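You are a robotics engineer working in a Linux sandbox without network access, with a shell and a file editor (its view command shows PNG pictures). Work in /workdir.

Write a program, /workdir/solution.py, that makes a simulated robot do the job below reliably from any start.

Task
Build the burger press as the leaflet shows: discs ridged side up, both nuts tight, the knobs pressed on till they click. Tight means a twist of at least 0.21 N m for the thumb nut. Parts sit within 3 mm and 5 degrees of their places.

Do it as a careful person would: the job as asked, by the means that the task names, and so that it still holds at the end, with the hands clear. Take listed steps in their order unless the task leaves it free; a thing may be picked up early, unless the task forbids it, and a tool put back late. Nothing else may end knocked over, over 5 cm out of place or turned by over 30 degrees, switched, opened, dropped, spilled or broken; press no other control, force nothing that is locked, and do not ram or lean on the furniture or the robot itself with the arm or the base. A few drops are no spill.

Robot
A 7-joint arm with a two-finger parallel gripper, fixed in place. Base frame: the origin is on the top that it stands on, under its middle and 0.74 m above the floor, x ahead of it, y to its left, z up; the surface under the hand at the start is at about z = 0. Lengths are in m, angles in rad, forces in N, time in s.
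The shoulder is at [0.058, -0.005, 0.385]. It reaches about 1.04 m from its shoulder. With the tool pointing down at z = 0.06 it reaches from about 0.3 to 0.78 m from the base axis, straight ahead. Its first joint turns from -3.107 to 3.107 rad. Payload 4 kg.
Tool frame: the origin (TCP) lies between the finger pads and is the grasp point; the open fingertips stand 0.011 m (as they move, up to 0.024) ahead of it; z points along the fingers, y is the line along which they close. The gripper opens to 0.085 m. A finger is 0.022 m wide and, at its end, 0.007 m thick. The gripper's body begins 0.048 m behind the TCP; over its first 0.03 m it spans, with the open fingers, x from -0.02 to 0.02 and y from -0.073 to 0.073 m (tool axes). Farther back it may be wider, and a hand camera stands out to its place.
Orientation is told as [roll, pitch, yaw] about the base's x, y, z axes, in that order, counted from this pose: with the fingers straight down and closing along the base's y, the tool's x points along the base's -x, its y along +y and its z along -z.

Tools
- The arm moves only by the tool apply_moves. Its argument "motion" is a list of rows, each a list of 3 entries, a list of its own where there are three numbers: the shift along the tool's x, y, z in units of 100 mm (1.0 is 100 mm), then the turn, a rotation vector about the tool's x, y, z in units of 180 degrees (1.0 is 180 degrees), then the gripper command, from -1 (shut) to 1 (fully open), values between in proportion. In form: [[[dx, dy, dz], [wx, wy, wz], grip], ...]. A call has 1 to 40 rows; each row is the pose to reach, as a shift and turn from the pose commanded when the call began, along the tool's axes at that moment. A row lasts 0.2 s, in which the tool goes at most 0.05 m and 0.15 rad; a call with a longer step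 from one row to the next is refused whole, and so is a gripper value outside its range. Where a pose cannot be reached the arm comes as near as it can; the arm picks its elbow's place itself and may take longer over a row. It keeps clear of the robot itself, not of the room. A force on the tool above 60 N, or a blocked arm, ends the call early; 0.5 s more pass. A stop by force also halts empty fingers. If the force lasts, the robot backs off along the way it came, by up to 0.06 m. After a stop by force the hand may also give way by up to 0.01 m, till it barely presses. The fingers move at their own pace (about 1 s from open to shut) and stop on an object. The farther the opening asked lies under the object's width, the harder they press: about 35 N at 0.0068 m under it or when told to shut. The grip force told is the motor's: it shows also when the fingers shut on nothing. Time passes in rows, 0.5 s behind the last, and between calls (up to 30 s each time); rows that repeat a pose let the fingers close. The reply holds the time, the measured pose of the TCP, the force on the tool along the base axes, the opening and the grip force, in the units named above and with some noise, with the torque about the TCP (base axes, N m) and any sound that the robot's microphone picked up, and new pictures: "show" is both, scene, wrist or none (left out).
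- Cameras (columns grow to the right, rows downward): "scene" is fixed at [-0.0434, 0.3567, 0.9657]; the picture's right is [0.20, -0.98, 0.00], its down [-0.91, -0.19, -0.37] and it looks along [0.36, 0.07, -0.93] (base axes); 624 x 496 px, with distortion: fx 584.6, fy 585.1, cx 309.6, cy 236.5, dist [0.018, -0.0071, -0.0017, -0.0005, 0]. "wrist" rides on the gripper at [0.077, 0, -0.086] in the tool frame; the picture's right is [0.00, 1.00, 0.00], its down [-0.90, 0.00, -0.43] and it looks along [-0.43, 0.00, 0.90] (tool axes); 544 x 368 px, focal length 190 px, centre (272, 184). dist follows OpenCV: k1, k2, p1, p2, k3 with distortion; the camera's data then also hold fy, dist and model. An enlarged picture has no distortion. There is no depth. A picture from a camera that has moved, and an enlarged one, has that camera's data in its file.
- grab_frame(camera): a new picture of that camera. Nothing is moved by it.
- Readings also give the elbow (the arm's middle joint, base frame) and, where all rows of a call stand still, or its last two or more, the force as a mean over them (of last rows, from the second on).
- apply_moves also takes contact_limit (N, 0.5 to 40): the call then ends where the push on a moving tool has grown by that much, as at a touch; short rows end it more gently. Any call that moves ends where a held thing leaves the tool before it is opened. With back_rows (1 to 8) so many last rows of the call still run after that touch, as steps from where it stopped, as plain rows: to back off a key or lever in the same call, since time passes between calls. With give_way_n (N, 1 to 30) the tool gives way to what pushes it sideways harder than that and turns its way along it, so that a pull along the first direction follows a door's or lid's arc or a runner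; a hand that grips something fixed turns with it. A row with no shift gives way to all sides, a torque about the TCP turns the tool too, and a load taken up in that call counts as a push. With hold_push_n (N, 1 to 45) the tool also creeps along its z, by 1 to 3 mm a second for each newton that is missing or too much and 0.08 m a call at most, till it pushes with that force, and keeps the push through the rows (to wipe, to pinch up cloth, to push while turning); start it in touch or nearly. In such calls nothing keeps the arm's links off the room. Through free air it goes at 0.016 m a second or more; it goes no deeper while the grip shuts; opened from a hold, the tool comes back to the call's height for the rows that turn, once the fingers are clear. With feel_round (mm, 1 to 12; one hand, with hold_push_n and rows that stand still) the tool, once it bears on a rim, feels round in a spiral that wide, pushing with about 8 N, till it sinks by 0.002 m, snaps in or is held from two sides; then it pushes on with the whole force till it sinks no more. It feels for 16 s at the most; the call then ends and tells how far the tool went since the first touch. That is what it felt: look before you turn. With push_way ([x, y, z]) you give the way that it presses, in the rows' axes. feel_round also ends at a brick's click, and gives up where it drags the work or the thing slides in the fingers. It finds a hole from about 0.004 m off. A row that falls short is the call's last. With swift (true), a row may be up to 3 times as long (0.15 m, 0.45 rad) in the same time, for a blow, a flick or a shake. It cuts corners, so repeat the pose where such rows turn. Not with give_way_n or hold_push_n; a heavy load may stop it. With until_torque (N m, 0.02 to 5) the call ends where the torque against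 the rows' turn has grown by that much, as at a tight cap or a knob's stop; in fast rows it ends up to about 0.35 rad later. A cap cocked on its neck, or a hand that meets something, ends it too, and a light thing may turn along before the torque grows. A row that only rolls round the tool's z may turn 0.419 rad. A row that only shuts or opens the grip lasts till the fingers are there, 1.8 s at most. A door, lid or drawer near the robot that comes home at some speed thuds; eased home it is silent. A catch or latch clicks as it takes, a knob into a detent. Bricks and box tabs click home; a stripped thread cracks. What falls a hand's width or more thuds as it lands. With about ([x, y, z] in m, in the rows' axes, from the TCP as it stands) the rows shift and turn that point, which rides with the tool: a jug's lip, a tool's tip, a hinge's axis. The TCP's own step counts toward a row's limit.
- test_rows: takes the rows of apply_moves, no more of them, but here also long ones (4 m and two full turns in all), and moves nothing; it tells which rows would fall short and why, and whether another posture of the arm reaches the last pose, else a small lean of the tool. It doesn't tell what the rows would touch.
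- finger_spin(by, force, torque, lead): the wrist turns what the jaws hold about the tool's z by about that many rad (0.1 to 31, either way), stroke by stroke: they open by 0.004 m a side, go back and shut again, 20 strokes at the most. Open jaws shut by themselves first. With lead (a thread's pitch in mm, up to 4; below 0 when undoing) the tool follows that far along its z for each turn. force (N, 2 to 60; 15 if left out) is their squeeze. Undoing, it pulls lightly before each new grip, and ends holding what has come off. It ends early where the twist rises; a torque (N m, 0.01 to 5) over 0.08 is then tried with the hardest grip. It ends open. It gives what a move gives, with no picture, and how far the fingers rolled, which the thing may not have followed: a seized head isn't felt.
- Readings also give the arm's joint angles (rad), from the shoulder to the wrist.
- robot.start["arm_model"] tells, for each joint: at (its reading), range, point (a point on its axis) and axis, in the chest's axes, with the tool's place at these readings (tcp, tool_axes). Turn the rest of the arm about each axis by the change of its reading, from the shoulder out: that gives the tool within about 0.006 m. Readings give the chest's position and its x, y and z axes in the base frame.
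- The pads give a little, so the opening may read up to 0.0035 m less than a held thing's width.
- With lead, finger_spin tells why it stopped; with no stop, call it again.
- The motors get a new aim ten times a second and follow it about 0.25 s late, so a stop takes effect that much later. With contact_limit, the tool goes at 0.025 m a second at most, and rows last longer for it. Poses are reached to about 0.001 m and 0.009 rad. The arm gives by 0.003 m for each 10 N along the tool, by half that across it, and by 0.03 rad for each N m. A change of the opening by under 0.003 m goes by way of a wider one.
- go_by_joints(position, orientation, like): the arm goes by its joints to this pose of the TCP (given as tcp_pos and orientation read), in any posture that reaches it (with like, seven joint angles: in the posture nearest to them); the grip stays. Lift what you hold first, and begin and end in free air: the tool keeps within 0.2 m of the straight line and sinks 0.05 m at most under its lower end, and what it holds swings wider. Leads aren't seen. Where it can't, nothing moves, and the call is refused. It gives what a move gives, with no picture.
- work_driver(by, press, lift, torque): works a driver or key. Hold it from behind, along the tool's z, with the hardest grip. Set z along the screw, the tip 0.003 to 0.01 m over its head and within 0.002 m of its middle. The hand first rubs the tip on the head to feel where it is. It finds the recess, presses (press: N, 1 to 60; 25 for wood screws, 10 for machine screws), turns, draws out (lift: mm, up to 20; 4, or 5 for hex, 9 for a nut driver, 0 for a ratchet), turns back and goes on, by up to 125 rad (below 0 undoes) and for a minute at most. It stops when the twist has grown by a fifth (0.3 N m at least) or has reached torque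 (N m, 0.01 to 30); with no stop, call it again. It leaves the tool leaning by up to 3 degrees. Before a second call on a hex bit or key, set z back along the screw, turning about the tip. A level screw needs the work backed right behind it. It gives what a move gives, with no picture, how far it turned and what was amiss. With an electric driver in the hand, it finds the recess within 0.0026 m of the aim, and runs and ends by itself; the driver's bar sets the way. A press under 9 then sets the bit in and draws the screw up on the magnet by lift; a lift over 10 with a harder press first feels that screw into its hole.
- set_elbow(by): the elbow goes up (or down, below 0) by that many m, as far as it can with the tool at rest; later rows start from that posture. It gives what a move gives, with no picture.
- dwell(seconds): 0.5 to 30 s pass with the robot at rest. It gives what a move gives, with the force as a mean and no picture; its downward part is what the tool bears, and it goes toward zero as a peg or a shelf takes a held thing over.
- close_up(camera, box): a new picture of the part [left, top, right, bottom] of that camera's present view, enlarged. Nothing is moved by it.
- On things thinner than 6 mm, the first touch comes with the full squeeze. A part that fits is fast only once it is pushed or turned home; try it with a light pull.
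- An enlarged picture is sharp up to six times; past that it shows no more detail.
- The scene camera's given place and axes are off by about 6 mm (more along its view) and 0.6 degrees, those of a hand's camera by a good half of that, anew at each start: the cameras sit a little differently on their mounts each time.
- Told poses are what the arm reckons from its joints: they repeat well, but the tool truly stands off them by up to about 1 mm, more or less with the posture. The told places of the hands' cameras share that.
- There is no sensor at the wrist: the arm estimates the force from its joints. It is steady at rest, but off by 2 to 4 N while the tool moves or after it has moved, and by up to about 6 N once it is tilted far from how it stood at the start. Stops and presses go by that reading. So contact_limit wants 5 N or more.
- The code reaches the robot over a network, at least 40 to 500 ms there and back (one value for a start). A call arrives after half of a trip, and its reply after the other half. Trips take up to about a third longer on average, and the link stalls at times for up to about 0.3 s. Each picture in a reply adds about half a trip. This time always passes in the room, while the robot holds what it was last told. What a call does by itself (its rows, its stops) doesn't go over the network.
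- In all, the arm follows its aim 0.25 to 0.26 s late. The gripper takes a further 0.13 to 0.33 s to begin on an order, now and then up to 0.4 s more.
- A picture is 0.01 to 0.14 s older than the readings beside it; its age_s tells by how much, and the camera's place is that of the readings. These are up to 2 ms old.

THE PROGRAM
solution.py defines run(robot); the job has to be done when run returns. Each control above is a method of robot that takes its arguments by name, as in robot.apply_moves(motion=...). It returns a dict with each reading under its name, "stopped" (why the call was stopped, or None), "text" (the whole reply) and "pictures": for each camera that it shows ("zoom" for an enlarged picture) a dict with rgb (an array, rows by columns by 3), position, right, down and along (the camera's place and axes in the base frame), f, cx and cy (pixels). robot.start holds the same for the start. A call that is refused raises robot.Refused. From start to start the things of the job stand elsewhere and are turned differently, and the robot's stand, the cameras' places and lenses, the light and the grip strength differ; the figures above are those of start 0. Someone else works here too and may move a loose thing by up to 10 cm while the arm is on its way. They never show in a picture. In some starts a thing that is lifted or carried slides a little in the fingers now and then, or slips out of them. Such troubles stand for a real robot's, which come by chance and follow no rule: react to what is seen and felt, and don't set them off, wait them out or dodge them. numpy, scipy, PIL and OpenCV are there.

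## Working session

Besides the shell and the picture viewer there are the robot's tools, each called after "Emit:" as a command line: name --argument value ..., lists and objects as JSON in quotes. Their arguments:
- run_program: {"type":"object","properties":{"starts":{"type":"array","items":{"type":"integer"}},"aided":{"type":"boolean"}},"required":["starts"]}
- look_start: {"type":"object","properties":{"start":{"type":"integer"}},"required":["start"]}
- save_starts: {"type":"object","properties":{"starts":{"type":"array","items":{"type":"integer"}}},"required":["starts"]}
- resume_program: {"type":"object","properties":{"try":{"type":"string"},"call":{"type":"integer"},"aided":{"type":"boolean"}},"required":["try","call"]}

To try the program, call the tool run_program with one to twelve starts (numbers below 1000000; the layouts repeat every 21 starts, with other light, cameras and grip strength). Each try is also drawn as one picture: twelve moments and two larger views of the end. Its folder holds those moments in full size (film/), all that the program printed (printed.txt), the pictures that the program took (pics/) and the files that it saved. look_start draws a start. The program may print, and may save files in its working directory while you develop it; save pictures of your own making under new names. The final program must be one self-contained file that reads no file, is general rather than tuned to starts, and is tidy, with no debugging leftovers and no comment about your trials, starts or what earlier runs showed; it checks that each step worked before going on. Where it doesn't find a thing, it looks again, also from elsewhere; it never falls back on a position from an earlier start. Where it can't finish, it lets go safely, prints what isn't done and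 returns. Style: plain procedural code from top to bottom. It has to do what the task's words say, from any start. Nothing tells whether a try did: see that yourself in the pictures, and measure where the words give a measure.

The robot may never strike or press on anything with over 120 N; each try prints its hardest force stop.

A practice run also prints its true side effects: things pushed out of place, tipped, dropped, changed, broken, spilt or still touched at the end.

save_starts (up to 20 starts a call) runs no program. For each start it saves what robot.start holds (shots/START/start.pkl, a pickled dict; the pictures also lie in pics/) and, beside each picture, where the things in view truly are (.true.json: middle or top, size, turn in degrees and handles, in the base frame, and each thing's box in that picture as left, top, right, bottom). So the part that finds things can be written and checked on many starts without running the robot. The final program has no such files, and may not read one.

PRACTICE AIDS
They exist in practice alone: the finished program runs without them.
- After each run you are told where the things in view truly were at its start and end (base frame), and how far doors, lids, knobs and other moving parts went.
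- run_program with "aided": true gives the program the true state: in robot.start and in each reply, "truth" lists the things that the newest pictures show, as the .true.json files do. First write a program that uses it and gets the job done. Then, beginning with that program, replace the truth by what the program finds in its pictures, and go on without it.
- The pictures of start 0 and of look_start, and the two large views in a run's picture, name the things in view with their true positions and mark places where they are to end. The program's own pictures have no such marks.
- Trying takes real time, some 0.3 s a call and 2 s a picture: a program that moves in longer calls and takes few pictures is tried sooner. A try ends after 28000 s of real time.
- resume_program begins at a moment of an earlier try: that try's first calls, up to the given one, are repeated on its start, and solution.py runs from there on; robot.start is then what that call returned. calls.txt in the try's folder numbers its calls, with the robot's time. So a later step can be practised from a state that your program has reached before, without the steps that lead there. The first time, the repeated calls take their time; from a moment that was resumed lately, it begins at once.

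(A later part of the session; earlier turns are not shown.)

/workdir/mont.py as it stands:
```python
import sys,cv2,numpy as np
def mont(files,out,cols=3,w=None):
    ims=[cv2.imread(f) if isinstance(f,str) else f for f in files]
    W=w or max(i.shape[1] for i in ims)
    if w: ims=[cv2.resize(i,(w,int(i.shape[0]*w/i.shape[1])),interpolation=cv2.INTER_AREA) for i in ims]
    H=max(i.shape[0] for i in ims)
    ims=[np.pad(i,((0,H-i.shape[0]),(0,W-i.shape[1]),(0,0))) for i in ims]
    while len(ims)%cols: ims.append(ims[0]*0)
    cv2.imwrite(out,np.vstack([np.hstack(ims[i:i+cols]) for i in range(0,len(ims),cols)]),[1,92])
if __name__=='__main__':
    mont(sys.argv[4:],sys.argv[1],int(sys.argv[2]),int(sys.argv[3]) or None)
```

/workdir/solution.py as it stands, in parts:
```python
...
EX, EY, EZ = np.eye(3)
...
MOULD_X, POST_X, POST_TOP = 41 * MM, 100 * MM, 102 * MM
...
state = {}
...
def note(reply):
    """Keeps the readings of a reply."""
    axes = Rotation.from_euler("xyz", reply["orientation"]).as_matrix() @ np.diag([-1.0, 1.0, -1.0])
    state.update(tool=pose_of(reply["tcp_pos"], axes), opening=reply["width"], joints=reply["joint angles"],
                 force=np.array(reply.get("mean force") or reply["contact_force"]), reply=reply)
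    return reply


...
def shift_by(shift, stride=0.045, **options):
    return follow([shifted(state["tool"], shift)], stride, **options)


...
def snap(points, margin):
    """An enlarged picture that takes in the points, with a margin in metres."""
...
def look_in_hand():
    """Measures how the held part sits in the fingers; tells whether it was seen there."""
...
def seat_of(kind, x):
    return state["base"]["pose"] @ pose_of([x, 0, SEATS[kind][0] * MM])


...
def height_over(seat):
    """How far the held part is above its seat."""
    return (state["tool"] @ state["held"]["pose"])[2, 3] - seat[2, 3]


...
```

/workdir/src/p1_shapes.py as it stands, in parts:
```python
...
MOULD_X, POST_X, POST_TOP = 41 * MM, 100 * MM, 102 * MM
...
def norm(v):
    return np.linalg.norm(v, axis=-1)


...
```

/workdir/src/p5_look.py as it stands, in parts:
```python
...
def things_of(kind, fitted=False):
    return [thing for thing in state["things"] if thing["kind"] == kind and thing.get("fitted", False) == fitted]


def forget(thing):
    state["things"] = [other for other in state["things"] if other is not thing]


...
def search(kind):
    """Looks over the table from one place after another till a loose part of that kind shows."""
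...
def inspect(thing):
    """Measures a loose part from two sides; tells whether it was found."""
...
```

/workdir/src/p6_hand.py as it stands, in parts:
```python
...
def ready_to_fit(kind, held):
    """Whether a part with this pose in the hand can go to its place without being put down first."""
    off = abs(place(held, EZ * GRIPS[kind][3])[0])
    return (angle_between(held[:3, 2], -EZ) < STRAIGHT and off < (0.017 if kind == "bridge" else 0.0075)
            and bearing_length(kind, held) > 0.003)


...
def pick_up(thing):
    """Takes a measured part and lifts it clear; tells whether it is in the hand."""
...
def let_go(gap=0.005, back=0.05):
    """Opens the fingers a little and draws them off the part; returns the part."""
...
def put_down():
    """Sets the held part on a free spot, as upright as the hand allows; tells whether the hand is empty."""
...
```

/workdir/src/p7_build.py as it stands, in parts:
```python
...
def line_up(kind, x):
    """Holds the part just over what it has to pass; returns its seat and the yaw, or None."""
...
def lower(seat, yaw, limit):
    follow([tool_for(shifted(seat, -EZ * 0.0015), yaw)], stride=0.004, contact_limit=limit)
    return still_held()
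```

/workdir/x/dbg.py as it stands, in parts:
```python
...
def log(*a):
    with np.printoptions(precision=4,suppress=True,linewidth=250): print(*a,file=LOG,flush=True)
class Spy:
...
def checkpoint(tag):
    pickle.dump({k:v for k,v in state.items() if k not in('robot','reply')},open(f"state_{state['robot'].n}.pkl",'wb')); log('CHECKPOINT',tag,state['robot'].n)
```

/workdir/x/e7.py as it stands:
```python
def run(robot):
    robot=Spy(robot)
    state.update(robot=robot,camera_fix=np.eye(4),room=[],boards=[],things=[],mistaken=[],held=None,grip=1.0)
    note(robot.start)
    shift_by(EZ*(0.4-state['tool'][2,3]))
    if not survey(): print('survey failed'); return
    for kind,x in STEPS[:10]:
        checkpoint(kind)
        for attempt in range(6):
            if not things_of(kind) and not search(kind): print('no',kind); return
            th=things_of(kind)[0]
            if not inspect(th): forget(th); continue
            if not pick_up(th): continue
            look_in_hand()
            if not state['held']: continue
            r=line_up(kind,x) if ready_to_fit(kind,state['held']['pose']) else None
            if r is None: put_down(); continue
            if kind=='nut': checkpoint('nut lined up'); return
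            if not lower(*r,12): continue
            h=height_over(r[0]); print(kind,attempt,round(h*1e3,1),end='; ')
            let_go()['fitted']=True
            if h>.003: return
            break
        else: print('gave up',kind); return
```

View /workdir/runs/014_start11/film.png

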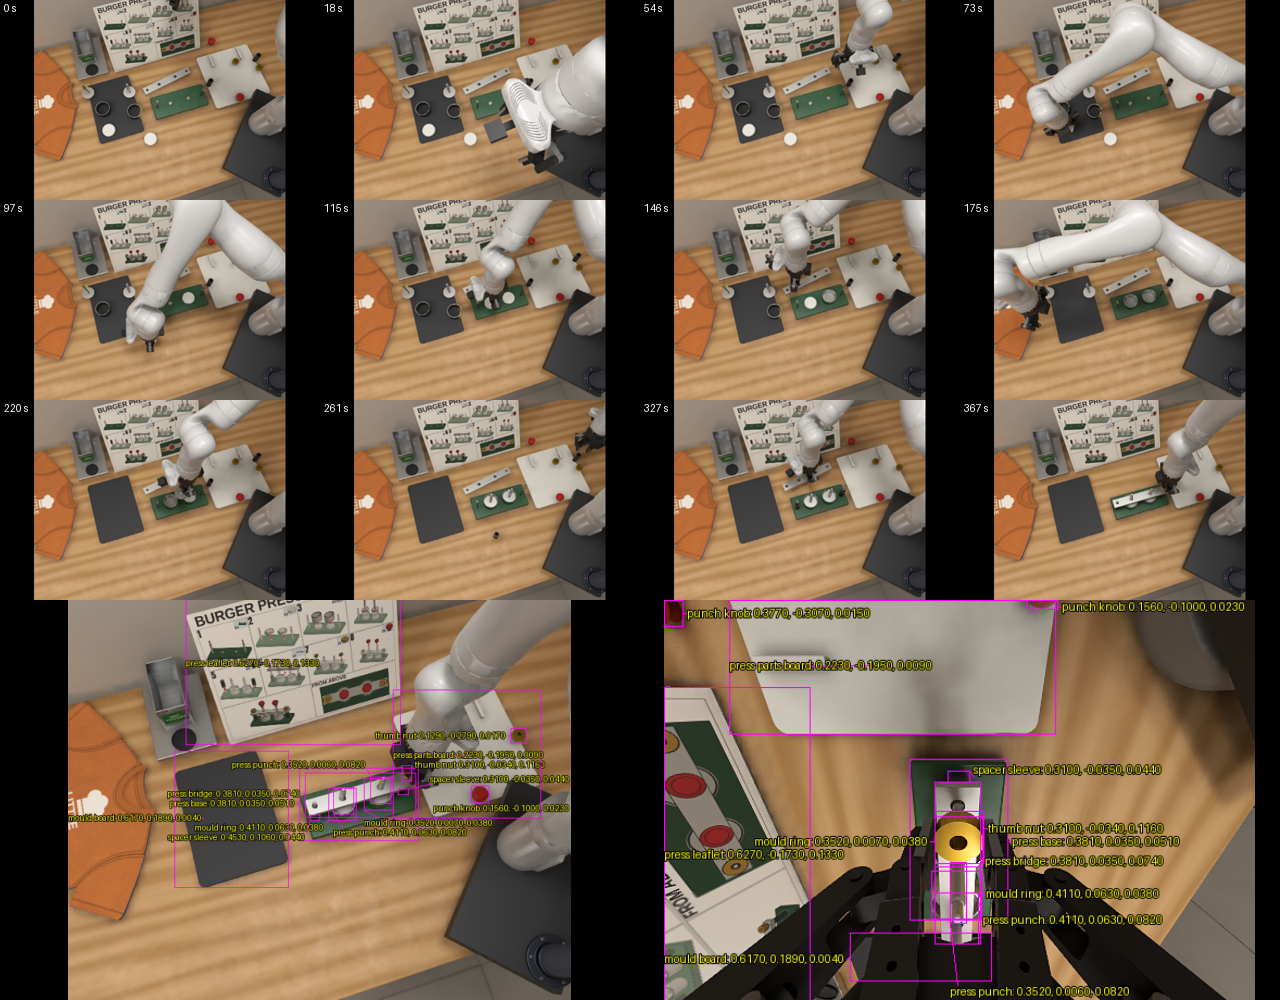

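```bash
cd /workdir; grep CHECKPOINT runs/014_start*/log.txt | grep nut; grep -n '^#' runs/014_start11/log.txt | cut -c1-230 | head -60
```

```text
runs/014_start0/log.txt:CHECKPOINT nut 376
runs/014_start0/log.txt:CHECKPOINT nut lined up 403
runs/014_start11/log.txt:CHECKPOINT nut 317
runs/014_start11/log.txt:CHECKPOINT nut lined up 339
runs/014_start4/log.txt:CHECKPOINT nut 346
runs/014_start4/log.txt:CHECKPOINT nut lined up 412
6:# map_room (v0 v1 v2 ..4) ([0.3584, 0.0308, 0.385] 0.9) -> True  cpu 1.5 v3
7:# find_box (v0 v1 v2 ..4) ([0.3584, 0.0308, 0.385] 0.9) base -> <[385.7,36.1,0.0] z[0.0,0.0,1.0]>  cpu 0.6 v3
13:# fit_camera (v0 v1 v2 ..14) -> 0.193 (array([0.1, 2.3, 0.1]), array([-1.2,  4.6, -8.7]), 'base<[381.8,35.2,0.0] z[0.0,0.0,1.0]>') cpu 1.0 v13
14:# map_room (v0 v1 v2 ..4) ([0.3584, 0.0308, 0.385] 0.9) -> True  cpu 0.7 v13
15:# find_box (v0 v1 v2 ..4) ([0.3584, 0.0308, 0.385] 0.9) dark board -> <[617.3,189.5,-0.0] z[0.0,0.0,1.0]>  cpu 0.6 v13
16:# find_box (v0 v1 v2 ..4) ([0.3584, 0.0308, 0.385] 0.9) pale board -> <[223.0,-195.6,0.0] z[0.0,0.0,1.0]>  cpu 0.6 v13
17:# add_things (bridge<[473.9,-29.6,1.0] z[0.019,-0.013,1.0]> s0.93 punch<[751.6,188.0,8.7] z[0.002,0.002,1.0]> s0.79 ring<[649.1,221.6,9.4] z[0.007,0.004,1.0]> s0.78 ..14) -> None base<[381.8,35.2,0.0] z[0.0,0.0,1.0]>
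31:# survey -> True  cpu 21.1 v13
35:# inspect disc<[586.2,285.9,7.6] z[-0.011,0.011,1.0]> s0.69 -> True  cpu 0.1 v15
36:# plan_grasps disc<[586.2,285.9,7.6] z[-0.011,0.011,1.0]> s0.69 -> ((<[585.9,286.1,30.4] z[0.011,-0.011,-1.0]> 0.067) (<[585.9,286.1,30.4] z[0.011,-0.011,-1.0]> 0.067) (<[585.9,286.1,30.4] z[0.011,-0.011,-1.0]> 0.067) ..12)  cp
44:# pick_up disc<[586.2,285.9,7.6] z[-0.011,0.011,1.0]> s0.69 -> True  cpu 0.7 v16
45:# look_in_hand -> True ('disc<[0.5,0.3,22.7] z[0.01,-0.002,-1.0]>', [0.67, 0.67, 0.32, 0.67, 0.32, 0.21]) cpu 0.1 v17
47:# go_over disc <[352.5,6.5,20.0] z[0.0,0.0,1.0]> -> 0  cpu 0.0 v17
48:# look_in_hand -> True ('disc<[0.5,0.3,22.6] z[0.01,0.001,-1.0]>', [0.82, 0.82, 0.46, 0.82, 0.45, 0.82]) cpu 0.1 v18
50:# sight_seat disc -0.041 -> <[352.4,6.5,20.0] z[0.0,0.0,1.0]>  cpu 0.0 v19
52:# look_in_hand -> True ('disc<[0.5,0.3,22.5] z[0.012,0.002,-1.0]>', [0.8, 0.8, 0.45, 0.8, 0.45, 0.8]) cpu 0.1 v20
54:# look_in_hand -> True ('disc<[0.5,0.3,22.5] z[0.012,0.002,-1.0]>', [0.8, 0.8, 0.45, 0.8, 0.4, 0.8]) cpu 0.1 v21
56:# look_in_hand -> True ('disc<[0.5,0.3,22.5] z[0.012,0.002,-1.0]>', [0.8, 0.8, 0.44, 0.8, 0.41, 0.8]) cpu 0.1 v22
58:# look_in_hand -> True ('disc<[0.5,0.3,22.5] z[0.012,0.003,-1.0]>', [0.81, 0.81, 0.46, 0.81, 0.43, 0.81]) cpu 0.1 v23
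59:# line_up disc -0.041 -> (<[352.4,6.5,20.0] z[0.0,0.0,1.0]> 0)  cpu 0.5 v23
61:# lower <[352.4,6.5,20.0] z[0.0,0.0,1.0]> 0 12 -> True  cpu 0.0 v23
64:# let_go -> disc<[352.2,6.5,19.7] z[-0.0,0.0,1.0]>  cpu 0.0 v23
68:# inspect disc<[416.1,235.9,-0.6] z[0.005,0.003,1.0]> s0.68 -> True  cpu 0.1 v25
69:# plan_grasps disc<[416.1,235.9,-0.6] z[0.005,0.003,1.0]> s0.68 -> ((<[416.2,236.0,22.2] z[-0.005,-0.003,-1.0]> 0.067) (<[416.2,236.0,22.2] z[-0.005,-0.003,-1.0]> 0.067) (<[416.2,236.0,22.2] z[-0.005,-0.003,-1.0]> 0.067) ..12) 
77:# pick_up disc<[416.1,235.9,-0.6] z[0.005,0.003,1.0]> s0.68 -> True  cpu 0.7 v26
78:# look_in_hand -> True ('disc<[0.9,0.3,22.9] z[-0.006,-0.001,-1.0]>', [0.81, 0.81, 0.46, 0.81, 0.37, 0.81]) cpu 0.1 v27
80:# go_over disc <[411.1,63.9,20.0] z[0.0,0.0,1.0]> -> 0  cpu 0.0 v27
81:# look_in_hand -> True ('disc<[0.9,0.3,22.9] z[-0.007,0.001,-1.0]>', [0.81, 0.81, 0.47, 0.81, 0.43, 0.31]) cpu 0.1 v28
83:# sight_seat disc 0.041 -> <[410.8,63.4,20.0] z[0.0,0.0,1.0]>  cpu 0.0 v29
85:# look_in_hand -> True ('disc<[0.9,0.3,22.8] z[-0.005,0.001,-1.0]>', [0.73, 0.73, 0.43, 0.73, 0.42, 0.45]) cpu 0.1 v30
87:# look_in_hand -> True ('disc<[0.9,0.3,22.8] z[-0.005,0.002,-1.0]>', [0.74, 0.74, 0.44, 0.74, 0.38, 0.46]) cpu 0.1 v31
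89:# look_in_hand -> True ('disc<[0.9,0.3,22.8] z[-0.005,0.002,-1.0]>', [0.75, 0.75, 0.44, 0.75, 0.41, 0.48]) cpu 0.1 v32
91:# look_in_hand -> True ('disc<[0.9,0.3,22.8] z[-0.005,0.002,-1.0]>', [0.78, 0.78, 0.44, 0.78, 0.4, 0.77]) cpu 0.1 v33
92:# line_up disc 0.041 -> (<[410.8,63.4,20.0] z[0.0,0.0,1.0]> 0)  cpu 0.5 v33
94:# lower <[410.8,63.4,20.0] z[0.0,0.0,1.0]> 0 12 -> True  cpu 0.0 v33
97:# let_go -> disc<[411.4,63.3,19.6] z[0.003,-0.0,1.0]>  cpu 0.0 v33
101:# inspect ring<[649.9,221.6,8.4] z[0.001,0.001,1.0]> s0.78 -> True  cpu 0.1 v35
102:# plan_grasps ring<[649.9,221.6,8.4] z[0.001,0.001,1.0]> s0.78 -> ((<[649.9,221.6,39.4] z[-0.001,-0.001,-1.0]> 0.073) (<[649.9,221.6,39.4] z[-0.001,-0.001,-1.0]> 0.073) (<[649.9,221.6,39.4] z[-0.001,-0.001,-1.0]> 0.073) ..12) 
110:# pick_up ring<[649.9,221.6,8.4] z[0.001,0.001,1.0]> s0.78 -> True  cpu 1.2 v36
111:# look_in_hand -> True ('ring<[0.5,0.3,31.3] z[-0.003,0.003,-1.0]>', [0.77, 0.77, 0.76, 0.76, 0.25, 0.29]) cpu 0.1 v37
113:# go_over ring <[352.5,6.5,20.0] z[0.0,0.0,1.0]> -> 0  cpu 0.0 v37
114:# look_in_hand -> True ('ring<[0.5,0.3,31.3] z[-0.004,0.004,-1.0]>', [0.79, 0.79, 0.79, 0.79, 0.27, 0.52]) cpu 0.1 v38
116:# sight_seat ring -0.041 -> <[351.8,7.7,20.0] z[0.0,0.0,1.0]>  cpu 0.0 v39
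118:# look_in_hand -> True ('ring<[0.5,0.2,31.3] z[-0.003,0.004,-1.0]>', [0.78, 0.78, 0.78, 0.78, 0.21, 0.31]) cpu 0.1 v40
120:# look_in_hand -> True ('ring<[0.5,0.3,31.3] z[-0.003,0.003,-1.0]>', [0.79, 0.79, 0.79, 0.79, 0.2, 0.3]) cpu 0.1 v41
122:# look_in_hand -> True ('ring<[0.5,0.3,31.3] z[-0.003,0.003,-1.0]>', [0.79, 0.79, 0.78, 0.79, 0.25, 0.3]) cpu 0.1 v42
124:# look_in_hand -> True ('ring<[0.5,0.3,31.3] z[-0.003,0.004,-1.0]>', [0.79, 0.79, 0.79, 0.79, 0.2, 0.29]) cpu 0.1 v43
125:# line_up ring -0.041 -> (<[351.8,7.7,20.0] z[0.0,0.0,1.0]> 0)  cpu 0.6 v43
127:# lower <[351.8,7.7,20.0] z[0.0,0.0,1.0]> 0 12 -> True  cpu 0.0 v43
130:# let_go -> ring<[352.1,7.5,20.2] z[-0.003,-0.001,1.0]>  cpu 0.0 v43
134:# inspect ring<[527.6,168.8,8.0] z[-0.002,-0.003,1.0]> s0.78 -> True  cpu 0.1 v45
135:# plan_grasps ring<[527.6,168.8,8.0] z[-0.002,-0.003,1.0]> s0.78 -> ((<[527.6,168.7,39.0] z[0.002,0.003,-1.0]> 0.073) (<[527.6,168.7,39.0] z[0.002,0.003,-1.0]> 0.073) (<[527.6,168.7,39.0] z[0.002,0.003,-1.0]> 0.073) ..12)  cpu
143:# pick_up ring<[527.6,168.8,8.0] z[-0.002,-0.003,1.0]> s0.78 -> True  cpu 1.2 v46
144:# look_in_hand -> True ('ring<[-0.1,0.3,31.1] z[0.0,-0.0,-1.0]>', [0.73, 0.73, 0.73, 0.73, 0.25, 0.29]) cpu 0.1 v47
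146:# go_over ring <[411.1,63.9,20.0] z[0.0,0.0,1.0]> -> 0  cpu 0.0 v47
147:# look_in_hand -> True ('ring<[-0.1,0.3,31.1] z[0.001,0.0,-1.0]>', [0.79, 0.79, 0.79, 0.79, 0.27, 0.35]) cpu 0.1 v48
149:# sight_seat ring 0.041 -> <[411.2,63.3,20.0] z[0.0,0.0,1.0]>  cpu 0.0 v49
151:# look_in_hand -> True ('ring<[-0.1,0.3,31.2] z[0.002,0.001,-1.0]>', [0.76, 0.76, 0.76, 0.77, 0.25, 0.28]) cpu 0.1 v50
152:# line_up ring 0.041 -> (<[411.2,63.3,20.0] z[0.0,0.0,1.0]> 0)  cpu 0.3 v50
154:# lower <[411.2,63.3,20.0] z[0.0,0.0,1.0]> 0 12 -> True  cpu 0.0 v50
```

```bash
cd /workdir && cat > mk.sh <<'EOF'
#!/bin/bash
# mk.sh driver.py [statefile]
cd /workdir
cat src/p*.py x/dbg.py > solution.py
if [ -n "$2" ]; then python3 - "$2" >> solution.py <<'P'
import sys,base64
print("import base64\nSAVED=pickle.loads(base64.b64decode(%r))"%base64.b64encode(open(sys.argv[1],'rb').read()))
P
fi
cat $1 >> solution.py
python3 -m py_compile solution.py && echo built
EOF
chmod +x mk.sh
cat > x/e8.py <<'EOF'
def tr(r):
    for t in r.get('truth',[]):
        if 'nut' in t['name'] or 'bridge' in t['name']: log('   truth',t)
def run(robot):
    robot=Spy(robot)
    state.update(SAVED,robot=robot)
    note(robot.start)
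    seat=seat_of('nut',-POST_X)
    shift_by(-EZ*0.028,stride=0.004,contact_limit=8)
    log('h',height_over(seat))
    look_in_hand()
    tr(robot.grab_frame(camera='wrist'))
    for i in range(3):
        r=note(robot.finger_spin(by=6.28,force=15,torque=0.3,lead=1.5))
        log('h',height_over(seat))
        tr(robot.grab_frame(camera='wrist'))
        snap(seat[:3,3]+EZ*.01,.03)
EOF
./mk.sh x/e8.py runs/014_start11/state_339.pkl; tail -5 runs/014_start11/calls.txt; grep -n '^\[' runs/014_start11/log.txt | sed -n '14,24p' | cut -c1-300
```

```text
built
335 363.8 s close_up
336 365.3 s apply_moves
337 365.4 s close_up
338 366.4 s apply_moves
339 366.5 s close_up
38:[62] apply_ 21  t=67.1 p=[0.5862,0.2859,0.0711] o=[0.004,0.011,2.588] F=[1.5,-0.9,0.1] T=[0.25,0.38,0.07] w=0.0673 g=0.2 q=[0.3,1.1,-0.5,1.2,0.6,0.9,-1.4]
40:[64] apply_ 1  t=68.2 p=[0.5856,0.2871,0.0446] o=[0.005,0.019,2.59] F=[-1.9,-1.1,0.7] T=[0.31,-0.1,-0.09] w=0.0673 g=0.1 q=[0.3,1.2,-0.5,1.2,0.6,0.9,-1.4]
41:[65] apply_ 1 {'contact_limit': 9} t=69.4 p=[0.5858,0.2859,0.03] o=[0.002,0.01,2.59] F=[-0.7,0.3,3.3] T=[-0.1,0.13,-0.06] w=0.0673 g=0.1 q=[0.3,1.2,-0.5,1.2,0.6,0.8,-1.4]
42:[66] apply_ 1  t=71.3 p=[0.5858,0.286,0.0304] o=[0.0,0.012,2.595] F=[-1.3,-0.5,2.0] T=[0.13,-0.05,-0.2] w=0.0528 g=20.6 q=[0.3,1.2,-0.5,1.2,0.6,0.8,-1.4]
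43:[67] apply_ 5  t=72.9 p=[0.5854,0.2859,0.075] o=[0.0,0.012,2.595] F=[-3.7,-0.4,-1.0] T=[0.25,-0.43,-0.19] w=0.0528 g=20.5 q=[0.3,1.1,-0.5,1.3,0.6,0.9,-1.4]
46:[70] apply_ 14  t=76.7 p=[0.3217,-0.0208,0.1379] o=[-0.002,0.002,-2.37] F=[-0.6,-1.1,1.1] T=[0.35,0.01,0.11] w=0.0528 g=21.1 q=[-0.7,0.6,-0.8,2.4,1.1,0.5,-0.3]
51:[73] apply_ 7  t=79.9 p=[0.3526,0.0056,0.0533] o=[0.006,0.014,-2.363] F=[-0.5,0.8,-0.6] T=[0.17,0.12,-0.09] w=0.0528 g=20.8 q=[-0.4,0.9,-0.5,2.4,1.7,0.4,-0.9]
53:[75] apply_ 1  t=81.7 p=[0.351,0.0069,0.052] o=[-0.004,0.009,-2.372] F=[-0.4,-0.2,0.5] T=[0.25,0.0,-0.02] w=0.0528 g=20.7 q=[-0.4,0.9,-0.5,2.4,1.7,0.4,-0.9]
55:[77] apply_ 1  t=82.8 p=[0.3521,0.0062,0.0521] o=[-0.002,0.017,-2.37] F=[-0.6,-0.4,-1.2] T=[0.24,0.01,0.03] w=0.0528 g=21.0 q=[-0.4,0.9,-0.5,2.4,1.7,0.4,-0.9]
57:[79] apply_ 1  t=83.9 p=[0.3513,0.0055,0.0531] o=[0.005,0.005,-2.362] F=[-1.0,-1.0,0.5] T=[0.28,-0.07,0.06] w=0.0528 g=20.9 q=[-0.4,0.9,-0.5,2.4,1.7,0.4,-0.9]
60:[81] apply_ 5 {'contact_limit': 12} t=85.7 p=[0.3514,0.0062,0.0422] o=[0.004,0.012,-2.37] F=[-0.9,-1.4,5.6] T=[0.15,0.2,0.1] w=0.0528 g=21.4 q=[-0.4,0.9,-0.5,2.4,1.8,0.4,-1.0]
```

Emit:
resume_program --try "runs/014_start11" --call 339 --aided true

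```text
start 11: the program ran to its end; ended at 471 s after 12 calls; force stops 0; side effects: none; picture: runs/015_start11/film.png
truly, at the start (base frame, m): press base middle [0.381, 0.035, 0.051], turned -136.0 degrees; ridged disc middle [0.586, 0.286, 0.014], turned -135.0 degrees; mould ring middle [0.649, 0.222, 0.026], turned -135.0 degrees; press punch middle [0.751, 0.188, 0.058], turned 138.0 degrees; spacer sleeve middle [0.159, -0.314, 0.032], turned 43.0 degrees; ridged disc middle [0.416, 0.236, 0.006], turned -120.0 degrees; mould ring middle [0.527, 0.169, 0.026], turned -154.0 degrees; press punch middle [0.594, 0.1, 0.058], turned -169.0 degrees; spacer sleeve middle [0.299, -0.1, 0.032], turned 70.0 degrees; press bridge middle [0.474, -0.03, 0.006], turned -124.0 degrees; thumb nut middle [0.129, -0.279, 0.017], turned 151.0 degrees; punch knob middle [0.156, -0.1, 0.023], turned -84.0 degrees; thumb nut middle [0.236, -0.258, 0.017], turned 169.0 degrees; punch knob middle [0.377, -0.307, 0.015], turned -70.0 degrees; press leaflet middle [0.627, -0.173, 0.133], turned -134.0 degrees; press parts board middle [0.223, -0.195, 0.009], turned -135.0 degrees
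truly, at the end (base frame, m): press base middle [0.381, 0.035, 0.051], turned -136.0 degrees; mould ring middle [0.352, 0.007, 0.038], turned -116.0 degrees; press punch middle [0.352, 0.007, 0.082], turned 173.0 degrees; spacer sleeve middle [0.31, -0.035, 0.044], turned 174.0 degrees; mould ring middle [0.411, 0.063, 0.038], turned -128.0 degrees; press punch middle [0.411, 0.063, 0.082], turned -134.0 degrees; spacer sleeve middle [0.453, 0.106, 0.044], turned 66.0 degrees; press bridge middle [0.381, 0.035, 0.074], turned -136.0 degrees; thumb nut middle [0.129, -0.279, 0.017], turned 151.0 degrees; punch knob middle [0.156, -0.1, 0.023], turned -84.0 degrees; thumb nut middle [0.31, -0.035, 0.093], turned 90.0 degrees; press parts board middle [0.223, -0.195, 0.009], turned -135.0 degrees; press leaflet middle [0.627, -0.173, 0.133], turned -134.0 degrees; mould board middle [0.617, 0.189, 0.004], turned -135.0 degrees
```

```bash
cd /workdir && cut -c1-420 runs/015_start11/log.txt | grep -v "0.129, -0.279\|bridge"; python3 mont.py v/a.jpg 2 544 runs/015_start11/w00*.png
```

```text
[1] apply_ 9 {'contact_limit': 8} t=368.7 p=[0.3109,-0.0344,0.1156] o=[-0.002,0.002,0.778] F=[-0.8,-1.1,0.5] T=[0.35,0.01,0.26] w=0.0281 g=20.3 q=[-0.1,0.6,0.1,2.5,-0.5,0.1,-1.7] stopped in row 8: the force on the tool changed by as much as was asked; the commanded pose now lies on the row's line, as far along as the tool got
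h 0.0073359241016167365
# look_in_hand -> True ('nut<[1.3,0.3,27.5] z[0.0,-0.003,-1.0]>', [0.85, 0.85, 0.85, 0.86, 0.36, 0.34]) cpu 0.1 v0
   truth {'name': 'thumb nut', 'centre': [0.31, -0.035, 0.096], 'size': [0.029, 0.029, 0.018], 'yaw': 90.0, 'tilt': 0, 'foot_top_z': [0.087, 0.105]}
[4] finger 0 {'by': 6.28, 'force': 15, 'torque': 0.3, 'lead': 1.5} t=402.3 p=[0.3104,-0.0351,0.114] o=[0.01,0.007,0.778] F=[-1.6,1.1,1.0] T=[0.04,-0.18,-0.02] w=0.0422 g=0.0 q=[0.0,0.6,0.2,2.5,-0.9,0.2,-1.3] fingers rolled: 6.283 strokes: 4
h 0.006548810171120911
   truth {'name': 'thumb nut', 'centre': [0.31, -0.035, 0.095], 'size': [0.029, 0.029, 0.018], 'yaw': 90.0, 'tilt': 0, 'foot_top_z': [0.086, 0.104]}
[7] finger 0 {'by': 6.28, 'force': 15, 'torque': 0.3, 'lead': 1.5} t=436.2 p=[0.31,-0.0354,0.1123] o=[0.014,0.007,0.775] F=[-0.4,-0.4,1.1] T=[0.22,0.07,-0.16] w=0.0422 g=0.0 q=[0.1,0.6,0.3,2.5,-1.0,0.2,-1.2] fingers rolled: 6.283 strokes: 4
h 0.0048515205675911666
   truth {'name': 'thumb nut', 'centre': [0.31, -0.035, 0.094], 'size': [0.029, 0.029, 0.018], 'yaw': 90.0, 'tilt': 0, 'foot_top_z': [0.085, 0.103]}
[10] finger 0 {'by': 6.28, 'force': 15, 'torque': 0.3, 'lead': 1.5} t=470.3 p=[0.3107,-0.0347,0.1114] o=[0.014,0.016,0.782] F=[-1.5,0.1,0.5] T=[0.07,-0.16,0.03] w=0.0422 g=0.0 q=[0.1,0.6,0.3,2.5,-1.0,0.2,-1.2] fingers rolled: 6.283 strokes: 4
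h 0.0039661824667125145
   truth {'name': 'thumb nut', 'centre': [0.31, -0.035, 0.093], 'size': [0.029, 0.029, 0.018], 'yaw': 90.0, 'tilt': 0, 'foot_top_z': [0.084, 0.102]}
```

View /workdir/v/a.jpg

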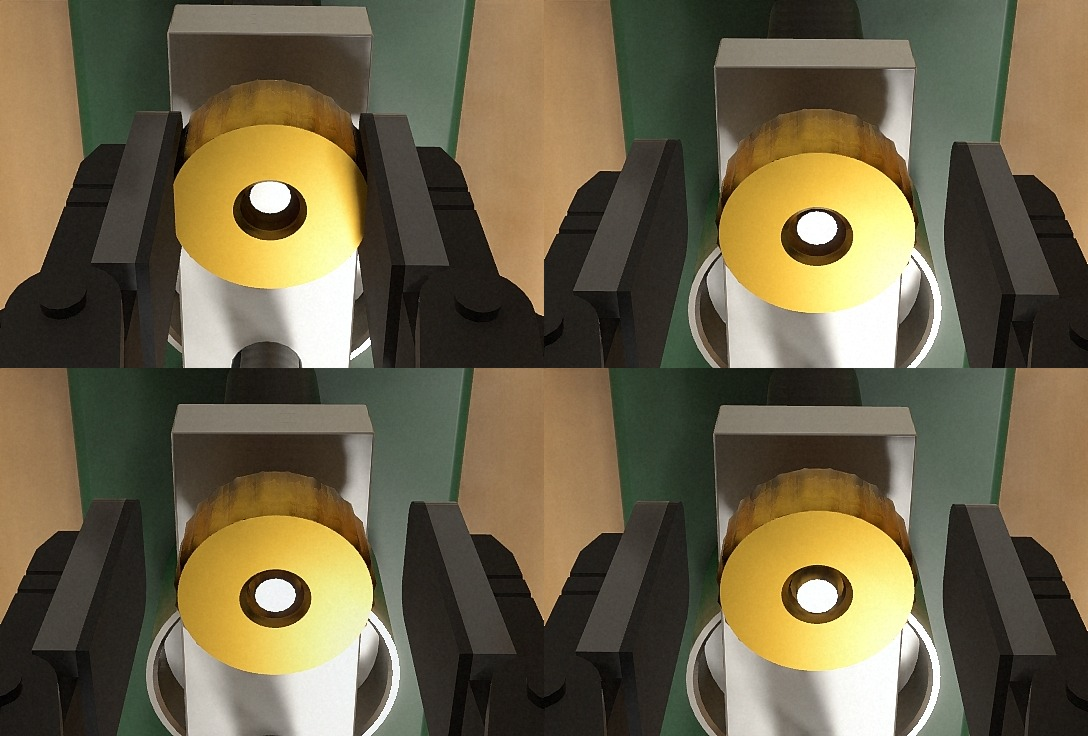

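```bash
cd /workdir && cat > x/e8.py <<'EOF'
def tr(r,k):
    for t in r.get('truth',[]):
        if k in t['name'] and t['centre'][2]>.05: log('   truth',t)
def run(robot):
    robot=Spy(robot)
    state.update(SAVED,robot=robot)
    note(robot.start)
    seat=seat_of('nut',-POST_X)
    shift_by(-EZ*0.028,stride=0.004,contact_limit=8)
    log('h',height_over(seat))
    for i in range(3):
        r=note(robot.finger_spin(by=25 if i<2 else 3,force=15,torque=0.32,lead=1.25))
        log('h',height_over(seat)); log({k:v for k,v in r.items() if k not in('truth','pictures')})
        tr(robot.grab_frame(camera='wrist'),'nut')
        snap(seat[:3,3]+EZ*.01,.03)
    let_go()['fitted']=True
    kind='knob'
    for x in (-MOULD_X,MOULD_X):
        for attempt in range(6):
            th=things_of(kind)[0]
            if not inspect(th): forget(th); continue
            if not pick_up(th): continue
            look_in_hand()
            if not state['held']: continue
            r=line_up(kind,x) if ready_to_fit(kind,state['held']['pose']) else None
            if r is None: put_down(); continue
            checkpoint('knob')
            for lim in (7,10,15,20,30) if x<0 else (40,):
                lower(*r,lim); log('h',height_over(r[0])); log({k:v for k,v in state['reply'].items() if k not in('truth','pictures','text')})
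                tr(robot.grab_frame(camera='wrist'),'knob')
                look_in_hand(); log('h',height_over(r[0]))
                if height_over(r[0])<.0005: break
            shift_by(EZ*.006,stride=.002,contact_limit=10); tr(robot.grab_frame(camera='wrist'),'punch'); look_in_hand()
            lower(*r,10)
            let_go()['fitted']=True
            break
EOF
./mk.sh x/e8.py runs/014_start11/state_339.pkl
```

```text
built
```

Emit:
resume_program --try "runs/014_start11" --call 339 --aided true

```text
start 11: the program crashed; ended at 528 s after 35 calls; force stops 0; side effects: none; picture: runs/016_start11/film.png
truly, at the start (base frame, m): press base middle [0.381, 0.035, 0.051], turned -136.0 degrees; ridged disc middle [0.586, 0.286, 0.014], turned -135.0 degrees; mould ring middle [0.649, 0.222, 0.026], turned -135.0 degrees; press punch middle [0.751, 0.188, 0.058], turned 138.0 degrees; spacer sleeve middle [0.159, -0.314, 0.032], turned 43.0 degrees; ridged disc middle [0.416, 0.236, 0.006], turned -120.0 degrees; mould ring middle [0.527, 0.169, 0.026], turned -154.0 degrees; press punch middle [0.594, 0.1, 0.058], turned -169.0 degrees; spacer sleeve middle [0.299, -0.1, 0.032], turned 70.0 degrees; press bridge middle [0.474, -0.03, 0.006], turned -124.0 degrees; thumb nut middle [0.129, -0.279, 0.017], turned 151.0 degrees; punch knob middle [0.156, -0.1, 0.023], turned -84.0 degrees; thumb nut middle [0.236, -0.258, 0.017], turned 169.0 degrees; punch knob middle [0.377, -0.307, 0.015], turned -70.0 degrees; press leaflet middle [0.627, -0.173, 0.133], turned -134.0 degrees; press parts board middle [0.223, -0.195, 0.009], turned -135.0 degrees
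truly, at the end (base frame, m): press base middle [0.381, 0.035, 0.051], turned -136.0 degrees; mould ring middle [0.352, 0.007, 0.038], turned -116.0 degrees; press punch middle [0.352, 0.007, 0.082], turned 173.0 degrees; spacer sleeve middle [0.31, -0.035, 0.044], turned 174.0 degrees; mould ring middle [0.411, 0.063, 0.038], turned -128.0 degrees; press punch middle [0.411, 0.063, 0.082], turned -134.0 degrees; spacer sleeve middle [0.453, 0.106, 0.044], turned 66.0 degrees; press bridge middle [0.381, 0.035, 0.074], turned -136.0 degrees; thumb nut middle [0.129, -0.279, 0.017], turned 151.0 degrees; punch knob middle [0.156, -0.1, 0.023], turned -84.0 degrees; thumb nut middle [0.31, -0.035, 0.09], turned 168.0 degrees; press parts board middle [0.223, -0.195, 0.009], turned -135.0 degrees; press leaflet middle [0.627, -0.173, 0.133], turned -134.0 degrees
Traceback (most recent call last):
  File "solution.py", line 1484, in run
    th=things_of(kind)[0]
       ~~~~~~~~~~~~~~~^^^
IndexError: list index out of range
```

```bash
cd /workdir && cut -c1-620 runs/016_start11/log.txt | grep -v "^{'"; grep "^{'" runs/016_start11/log.txt | tail -1;  python3 mont.py v/a.jpg 4 400 runs/016_start11/w0*.png; sed -n 17,30p runs/014_start11/log.txt | cut -c1-100
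```

```text
[1] apply_ 9 {'contact_limit': 8} t=368.7 p=[0.3104,-0.0342,0.1161] o=[-0.003,0.002,0.776] F=[-1.0,-0.4,3.5] T=[0.27,0.05,0.27] w=0.0281 g=20.8 q=[-0.1,0.6,0.1,2.5,-0.5,0.1,-1.7] stopped in row 8: the force on the tool changed by as much as was asked; the commanded pose now lies on the row's line, as far along as the tool got
h 0.007835691326808697
[2] finger 0 {'by': 25, 'force': 15, 'torque': 0.32, 'lead': 1.25} t=432.0 p=[0.3098,-0.0347,0.1128] o=[0.009,0.01,-1.138] F=[-1.0,-1.3,-0.7] T=[0.39,0.0,0.14] w=0.0422 g=0.1 q=[0.3,0.7,0.7,2.5,-1.4,0.4,-2.7] fingers rolled: 14.486 strokes: 6
h 0.00454640793445521
   truth {'name': 'thumb nut', 'centre': [0.31, -0.035, 0.094], 'size': [0.029, 0.029, 0.018], 'yaw': -20.0, 'tilt': 0, 'foot_top_z': [0.085, 0.103]}
[5] finger 0 {'by': 25, 'force': 15, 'torque': 0.32, 'lead': 1.25} t=493.6 p=[0.3099,-0.0353,0.1105] o=[0.01,0.007,-1.141] F=[0.1,-1.1,1.0] T=[0.28,0.22,0.01] w=0.0422 g=0.1 q=[0.3,0.7,0.6,2.5,-1.4,0.4,-2.7] fingers rolled: 12.566 strokes: 5
h 0.002244496228672066
   truth {'name': 'thumb nut', 'centre': [0.31, -0.035, 0.091], 'size': [0.029, 0.029, 0.018], 'yaw': -20.0, 'tilt': 0, 'foot_top_z': [0.082, 0.1]}
[8] finger 0 {'by': 3, 'force': 15, 'torque': 0.32, 'lead': 1.25} t=519.5 p=[0.31,-0.0353,0.1102] o=[0.01,0.002,-0.998] F=[-1.8,-0.6,0.8] T=[0.16,-0.08,-0.01] w=0.0422 g=0.1 q=[0.3,0.6,0.6,2.5,-1.4,0.3,-2.5] fingers rolled: 3.002 strokes: 3
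h 0.0019409219938615468
   truth {'name': 'thumb nut', 'centre': [0.31, -0.035, 0.09], 'size': [0.029, 0.029, 0.018], 'yaw': 168.0, 'tilt': 0, 'foot_top_z': [0.081, 0.099]}
[11] apply_ 1  t=521.0 p=[0.31,-0.0353,0.1102] o=[0.01,0.002,-0.998] F=[-1.7,-0.7,1.0] T=[0.19,-0.1,-0.05] w=0.0528 g=0.1 q=[0.3,0.6,0.6,2.5,-1.4,0.3,-2.5]
[12] apply_ 4  t=522.5 p=[0.3094,-0.0358,0.161] o=[0.012,0.002,-0.998] F=[-0.7,-0.8,-0.8] T=[0.31,0.12,-0.15] w=0.0528 g=0.1 q=[0.5,0.5,0.9,2.5,-0.9,0.5,-2.9]
# let_go -> nut<[310.2,-34.4,81.9] z[-0.016,-0.003,1.0]>  cpu 0.0 v2
[13] test would fall short: row 9 (row 9: joint 6, 7 at its end (1 is at the shoulder); short by 0.024 m and 0.14 rad; another posture of the arm reaches the last pose)
[14] test , 13, 14, 15, 16, 17, 18, 19, 20, 21, 22, 23, 24, 25, 26, 27, 28 (row 7: joint 6, 7 at its end (1 is at the shoulder); short by 0.003 m and 0.105 rad; another posture of the arm reaches the last pose)
[15] test l short: row 7, 8, 9, 10, 11, 12, 13, 14, 15, 16, 17, 18, 19, 20 (row 7: joint 6, 7 at its end (1 is at the shoulder); short by 0.009 m and 0.157 rad; another posture of the arm reaches the last pose)
[16] test , 14, 15, 16, 17, 18, 19, 20, 21, 22, 23, 24, 25, 26, 27, 28, 29 (row 8: joint 6, 7 at its end (1 is at the shoulder); short by 0.008 m and 0.157 rad; another posture of the arm reaches the last pose)
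[17] test would fall short: row 7, 8, 9, 10, 11, 12, 13, 14, 15 (row 7: joint 6, 7 at its end (1 is at the shoulder); short by 0.011 m and 0.105 rad; another posture of the arm reaches the last pose)
[18] test l short: row 7, 8, 9, 10, 11, 12, 13, 14, 15, 16, 17, 18, 19, 20 (row 7: joint 6, 7 at its end (1 is at the shoulder); short by 0.012 m and 0.175 rad; another posture of the arm reaches the last pose)
[19] test would fall short: row 10, 11 (row 10: joint 6, 7 at its end (1 is at the shoulder); short by 0.012 m and 0.07 rad; another posture of the arm reaches the last pose)
[20] test , 10, 11, 12, 13, 14, 15, 16, 17, 18, 19, 20, 21, 22, 23, 24, 25 (row 8: joint 6, 7 at its end (1 is at the shoulder); short by 0.007 m and 0.105 rad; another posture of the arm reaches the last pose)
[21] test fall short: row 8, 9, 10, 11, 12, 13, 14, 15, 16, 17, 18, 19, 20 (row 8: joint 6, 7 at its end (1 is at the shoulder); short by 0.014 m and 0.122 rad; another posture of the arm reaches the last pose)
[22] test , 13, 14, 15, 16, 17, 18, 19, 20, 21, 22, 23, 24, 25, 26, 27, 28 (row 7: joint 6, 7 at its end (1 is at the shoulder); short by 0.005 m and 0.105 rad; another posture of the arm reaches the last pose)
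# inspect knob<[378.0,-306.8,0.8] z[0.001,-0.001,1.0]> s0.75 -> False  cpu 0.2 v2
[24] apply_ 12  t=526.8 p=[0.1907,-0.1674,0.1417] o=[-0.307,0.008,-2.349] F=[-0.7,0.3,0.7] T=[-0.01,-0.08,0.0] w=0.0525 g=0.1 q=[-0.0,1.5,1.8,2.3,-1.1,1.7,-3.1]
[26] test hort: row 2, 3, 4, 5, 6, 7, 8, 9, 10, 11, 12, 13, 14, 15, 16, 17 (row 2: joint 6, 7 at its end (1 is at the shoulder); short by 0.001 m and 0.052 rad; another posture of the arm reaches the last pose)
[27] test  short: row 2, 3, 4, 5, 6, 7, 8, 9, 10, 11, 12, 13, 14, 15, 16, 17 (row 2: joint 6, 7 at its end (1 is at the shoulder); short by 0.0 m and 0.052 rad; another posture of the arm reaches the last pose)
[28] test would fall short: row 5, 6, 7, 8, 9, 10, 11 (row 5: joint 6, 7 at its end (1 is at the shoulder); short by 0.01 m and 0.087 rad; another posture of the arm reaches the last pose)
[29] test would fall short: row 3, 4, 5, 6 (row 3: joint 6, 7 at its end (1 is at the shoulder); short by 0.01 m and 0.07 rad; another posture of the arm reaches the last pose)
[30] test l short: row 3, 4, 5, 6, 7, 8, 9, 10, 11, 12, 13, 14, 15, 16, 17 (row 3: joint 6, 7 at its end (1 is at the shoulder); short by 0.007 m and 0.175 rad; another posture of the arm reaches the last pose)
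[31] test , 6, 7, 8, 9, 10, 11, 12, 13, 14, 15, 16, 17, 18, 19, 20, 21, 22 (row 2: joint 6, 7 at its end (1 is at the shoulder); short by 0.002 m and 0.087 rad; another posture of the arm reaches the last pose)
[32] test would fall short: row 2, 3, 4, 5, 6, 7, 8, 9, 10, 11 (row 2: joint 6, 7 at its end (1 is at the shoulder); short by 0.002 m and 0.14 rad; another posture of the arm reaches the last pose)
[33] test , 6, 7, 8, 9, 10, 11, 12, 13, 14, 15, 16, 17, 18, 19, 20, 21, 22 (row 2: joint 6, 7 at its end (1 is at the shoulder); short by 0.002 m and 0.122 rad; another posture of the arm reaches the last pose)
[34] test would fall short: row 2, 3, 4, 5, 6, 7, 8, 9, 10, 11 (row 2: joint 6, 7 at its end (1 is at the shoulder); short by 0.011 m and 0.105 rad; another posture of the arm reaches the last pose)
[35] test would fall short: row 4, 5, 6, 7, 8, 9 (row 4: joint 6, 7 at its end (1 is at the shoulder); short by 0.017 m and 0.07 rad; another posture of the arm reaches the last pose)
# inspect knob<[156.5,-100.7,7.7] z[-0.0,0.003,1.0]> s0.67 -> False  cpu 0.2 v3
{'stopped': None, 'text': 'time_s: 519.5\ntcp_pos: [0.31, -0.0353, 0.1102]\norientation: [0.01, 0.002, -0.998]\ncontact_force: [-1.8, -0.6, 0.8]\nmean force: [-1.64, -0.57, 0.88]\nwrist_torque: [0.16, -0.08, -0.01]\nwidth: 0.0422\ngrasp_force: 0.1\njoint angles: [0.264, 0.648, 0.572, 2.517, -1.424, 0.346, -2.515]\nelbow: [0.309, 0.061, 0.7179]\nchest position: [0.0, -0.0, 0.3847]\nchest axes: [[1.0, 0.0, 0.0], [0.0, 1.0, 0.0], [0.0, 0.0, 1.0]]\nfingers rolled: 3.002\nstrokes: 3', 'time_s': 519.5, 'tcp_pos': [0.31, -0.0353, 0.1102], 'orientation': [0.01, 0.002, -0.998], 'contact_force': [-1.8, -0.6, 0.8], 'mean force': [-1.64, -0.57, 0.88], 'wrist_torque': [0.16, -0.08, -0.01], 'width': 0.0422, 'grasp_force':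 0.1, 'joint angles': [0.264, 0.648, 0.572, 2.517, -1.424, 0.346, -2.515], 'elbow': [0.309, 0.061, 0.7179], 'chest position': [0.0, -0.0, 0.3847], 'chest axes': [[1.0, 0.0, 0.0], [0.0, 1.0, 0.0], [0.0, 0.0, 1.0]], 'fingers rolled': 3.002, 'strokes': 3}
# add_things (bridge<[473.9,-29.6,1.0] z[0.019,-0.013,1.0]> s0.93 punch<[751.6,188.0,8.7] z[0.002,0.
   bridge<[473.9,-29.6,1.0] z[0.019,-0.013,1.0]> s0.93
   punch<[751.6,188.0,8.7] z[0.002,0.002,1.0]> s0.79
   ring<[649.1,221.6,9.4] z[0.007,0.004,1.0]> s0.78
   ring<[527.0,168.6,9.2] z[0.005,0.005,1.0]> s0.78
   sleeve<[299.5,-99.9,8.7] z[0.007,0.005,1.0]> s0.77
   knob<[378.0,-306.8,0.8] z[0.001,-0.001,1.0]> s0.75
   sleeve<[158.8,-314.9,6.7] z[0.003,0.01,1.0]> s0.74
   punch<[594.4,100.4,8.9] z[0.001,-0.002,1.0]> s0.73
   nut<[234.9,-257.7,7.6] z[0.079,0.005,0.997]> s0.73
   disc<[586.0,285.5,9.3] z[-0.012,-0.009,1.0]> s0.69
   disc<[416.1,236.1,1.0] z[0.008,-0.007,1.0]> s0.68
   knob<[156.6,-100.7,8.6] z[0.013,0.001,1.0]> s0.67
   nut<[128.1,-279.4,7.5] z[0.067,0.025,0.997]> s0.67 cpu 0.0 v13
```

View /workdir/v/a.jpg

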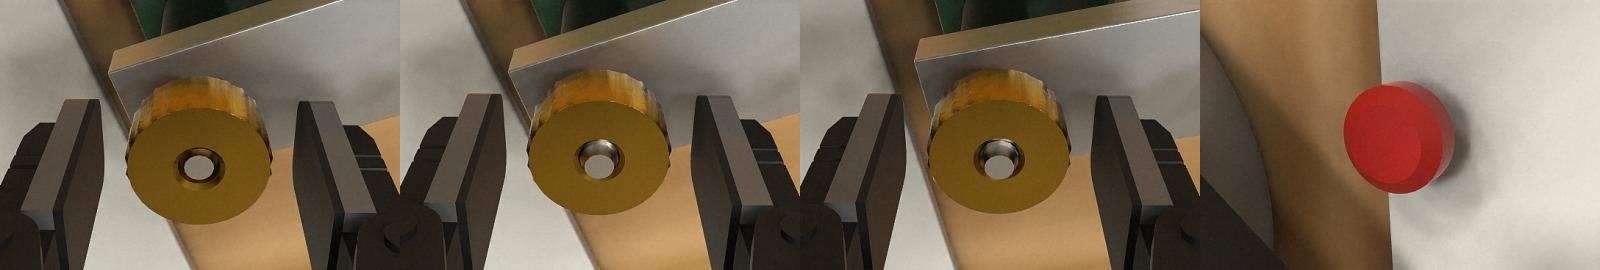

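```bash
cd /workdir && cat > x/swivel.py <<'EOF'
import re,sys,numpy as np
from scipy.spatial.transform import Rotation as R
AX=np.array([[0,0,1],[0,1,0],[0,0,-1],[0,1,0],[0,0,-1],[0,1,0],[0,0,-1.]])
PT=np.array([(.06,0,.2565),(.06,-.0054,.3848),(.06,-.0118,.5952),(.06,-.0054,.8056),(.06,.001,1.014),(.06,.0011,1.12),(.06,.0013,1.2874)])
def fk(q):
    T=np.eye(4); P=[]
    for a,p,x in zip(AX,PT,q):
        P.append(T[:3,:3]@p+T[:3,3]); M=np.eye(4); M[:3,:3]=R.from_rotvec(a*x).as_matrix(); M[:3,3]=p-M[:3,:3]@p; T=T@M
    return P
for f in sys.argv[1:]:
    out=[]
    for l in open(f):
        m=re.search(r'^\[(\d+)\].* q=(\[.*?\])',l)
        if m:
            q=eval(m[2]); P=fk(q); w=P[5]-P[1]; w/=np.linalg.norm(w); a=np.cross(w,P[3]-P[1]); b=np.cross(w,[0,0,1])
            out.append((np.arctan2(np.cross(a,b)@w,a@b),q[4],q[5],q[6]))
    o=np.array(out); print(f); print(' sw',' '.join(f'{x:.1f}' for x in o[::6,0])); print(' q5',' '.join(f'{x:.1f}' for x in o[::6,1])); print(' q6min',o[:,2].min(),'q7',o[:,3].min(),o[:,3].max())
EOF
python3 x/swivel.py runs/014_start*/log.txt; grep -c "test " runs/014_start*/log.txt; grep -h "^# \(pick_up\|put_down\|inspect\|line_up\|search\).*\(False\|None\)\|put_down" runs/014_start*/log.txt | cut -c1-200
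```

```text
runs/014_start0/log.txt
 sw -0.4 -0.5 -0.7 -0.3 -0.2 -0.3 -0.4 -0.3 -0.4 -0.3 -0.3 -0.4 -0.4 -0.4 -0.3 0.3 -0.3 0.2 -0.5 -0.5 -0.4 -0.4 -0.5 -0.3 -0.4 -0.5 0.0 -0.5 -0.5 -0.3 -0.5 -0.2 -0.5
 q5 0.3 0.5 0.6 0.4 0.4 0.4 0.4 0.3 0.5 0.3 0.3 0.4 0.4 0.4 0.5 0.5 0.3 0.5 0.6 0.6 0.5 0.6 0.6 0.5 0.6 0.7 0.6 0.6 0.6 0.4 0.7 0.9 0.7
 q6min -0.7 q7 -2.5 2.6
runs/014_start11/log.txt
 sw 0.3 -0.2 -1.0 -0.4 -0.4 -0.5 -0.5 -0.6 -0.7 -0.3 -0.5 -0.5 -0.6 -0.6 -0.5 -0.5 -0.5 -0.2 -0.2 -0.1 -0.4 -0.3 -0.5 -0.4 -0.2 -0.4 -0.0
 q5 -0.3 0.3 1.0 1.1 1.8 1.0 1.2 0.7 0.8 1.5 0.7 0.9 0.6 0.6 0.6 0.7 0.8 0.5 0.2 0.5 1.9 0.9 0.8 0.6 0.4 1.1 0.4
 q6min -0.0 q7 -2.6 1.4
runs/014_start4/log.txt
 sw -0.0 0.1 -0.4 -0.1 -0.4 -0.1 -0.0 -0.0 -0.1 -0.3 -0.1 -0.1 -0.2 -0.1 -0.1 -0.1 -0.1 -0.2 -0.1 -0.2 -0.1 -0.1 -0.3 -0.2 -0.3 -0.2 -0.2 -0.2 -0.3 -0.3 -0.4 -0.9 -0.5 -0.3
 q5 0.0 -0.1 0.7 0.4 0.5 0.1 0.2 0.4 0.2 0.4 0.1 0.2 0.5 0.2 0.1 0.1 0.1 0.9 0.3 0.4 0.3 0.4 0.5 0.4 0.2 0.4 0.4 0.3 0.3 0.3 0.4 0.4 0.7 0.3
 q6min -0.1 q7 -1.8 2.4
runs/014_start0/log.txt:1
runs/014_start11/log.txt:0
runs/014_start4/log.txt:0
# put_down -> True  cpu 0.2 v43
# put_down -> True  cpu 0.2 v60
# put_down -> True  cpu 0.2 v65
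# put_down -> True  cpu 0.2 v69
# put_down -> True  cpu 0.1 v18
# put_down -> True  cpu 0.2 v93
# put_down -> True  cpu 0.2 v109
# put_down -> True  cpu 0.2 v114
```

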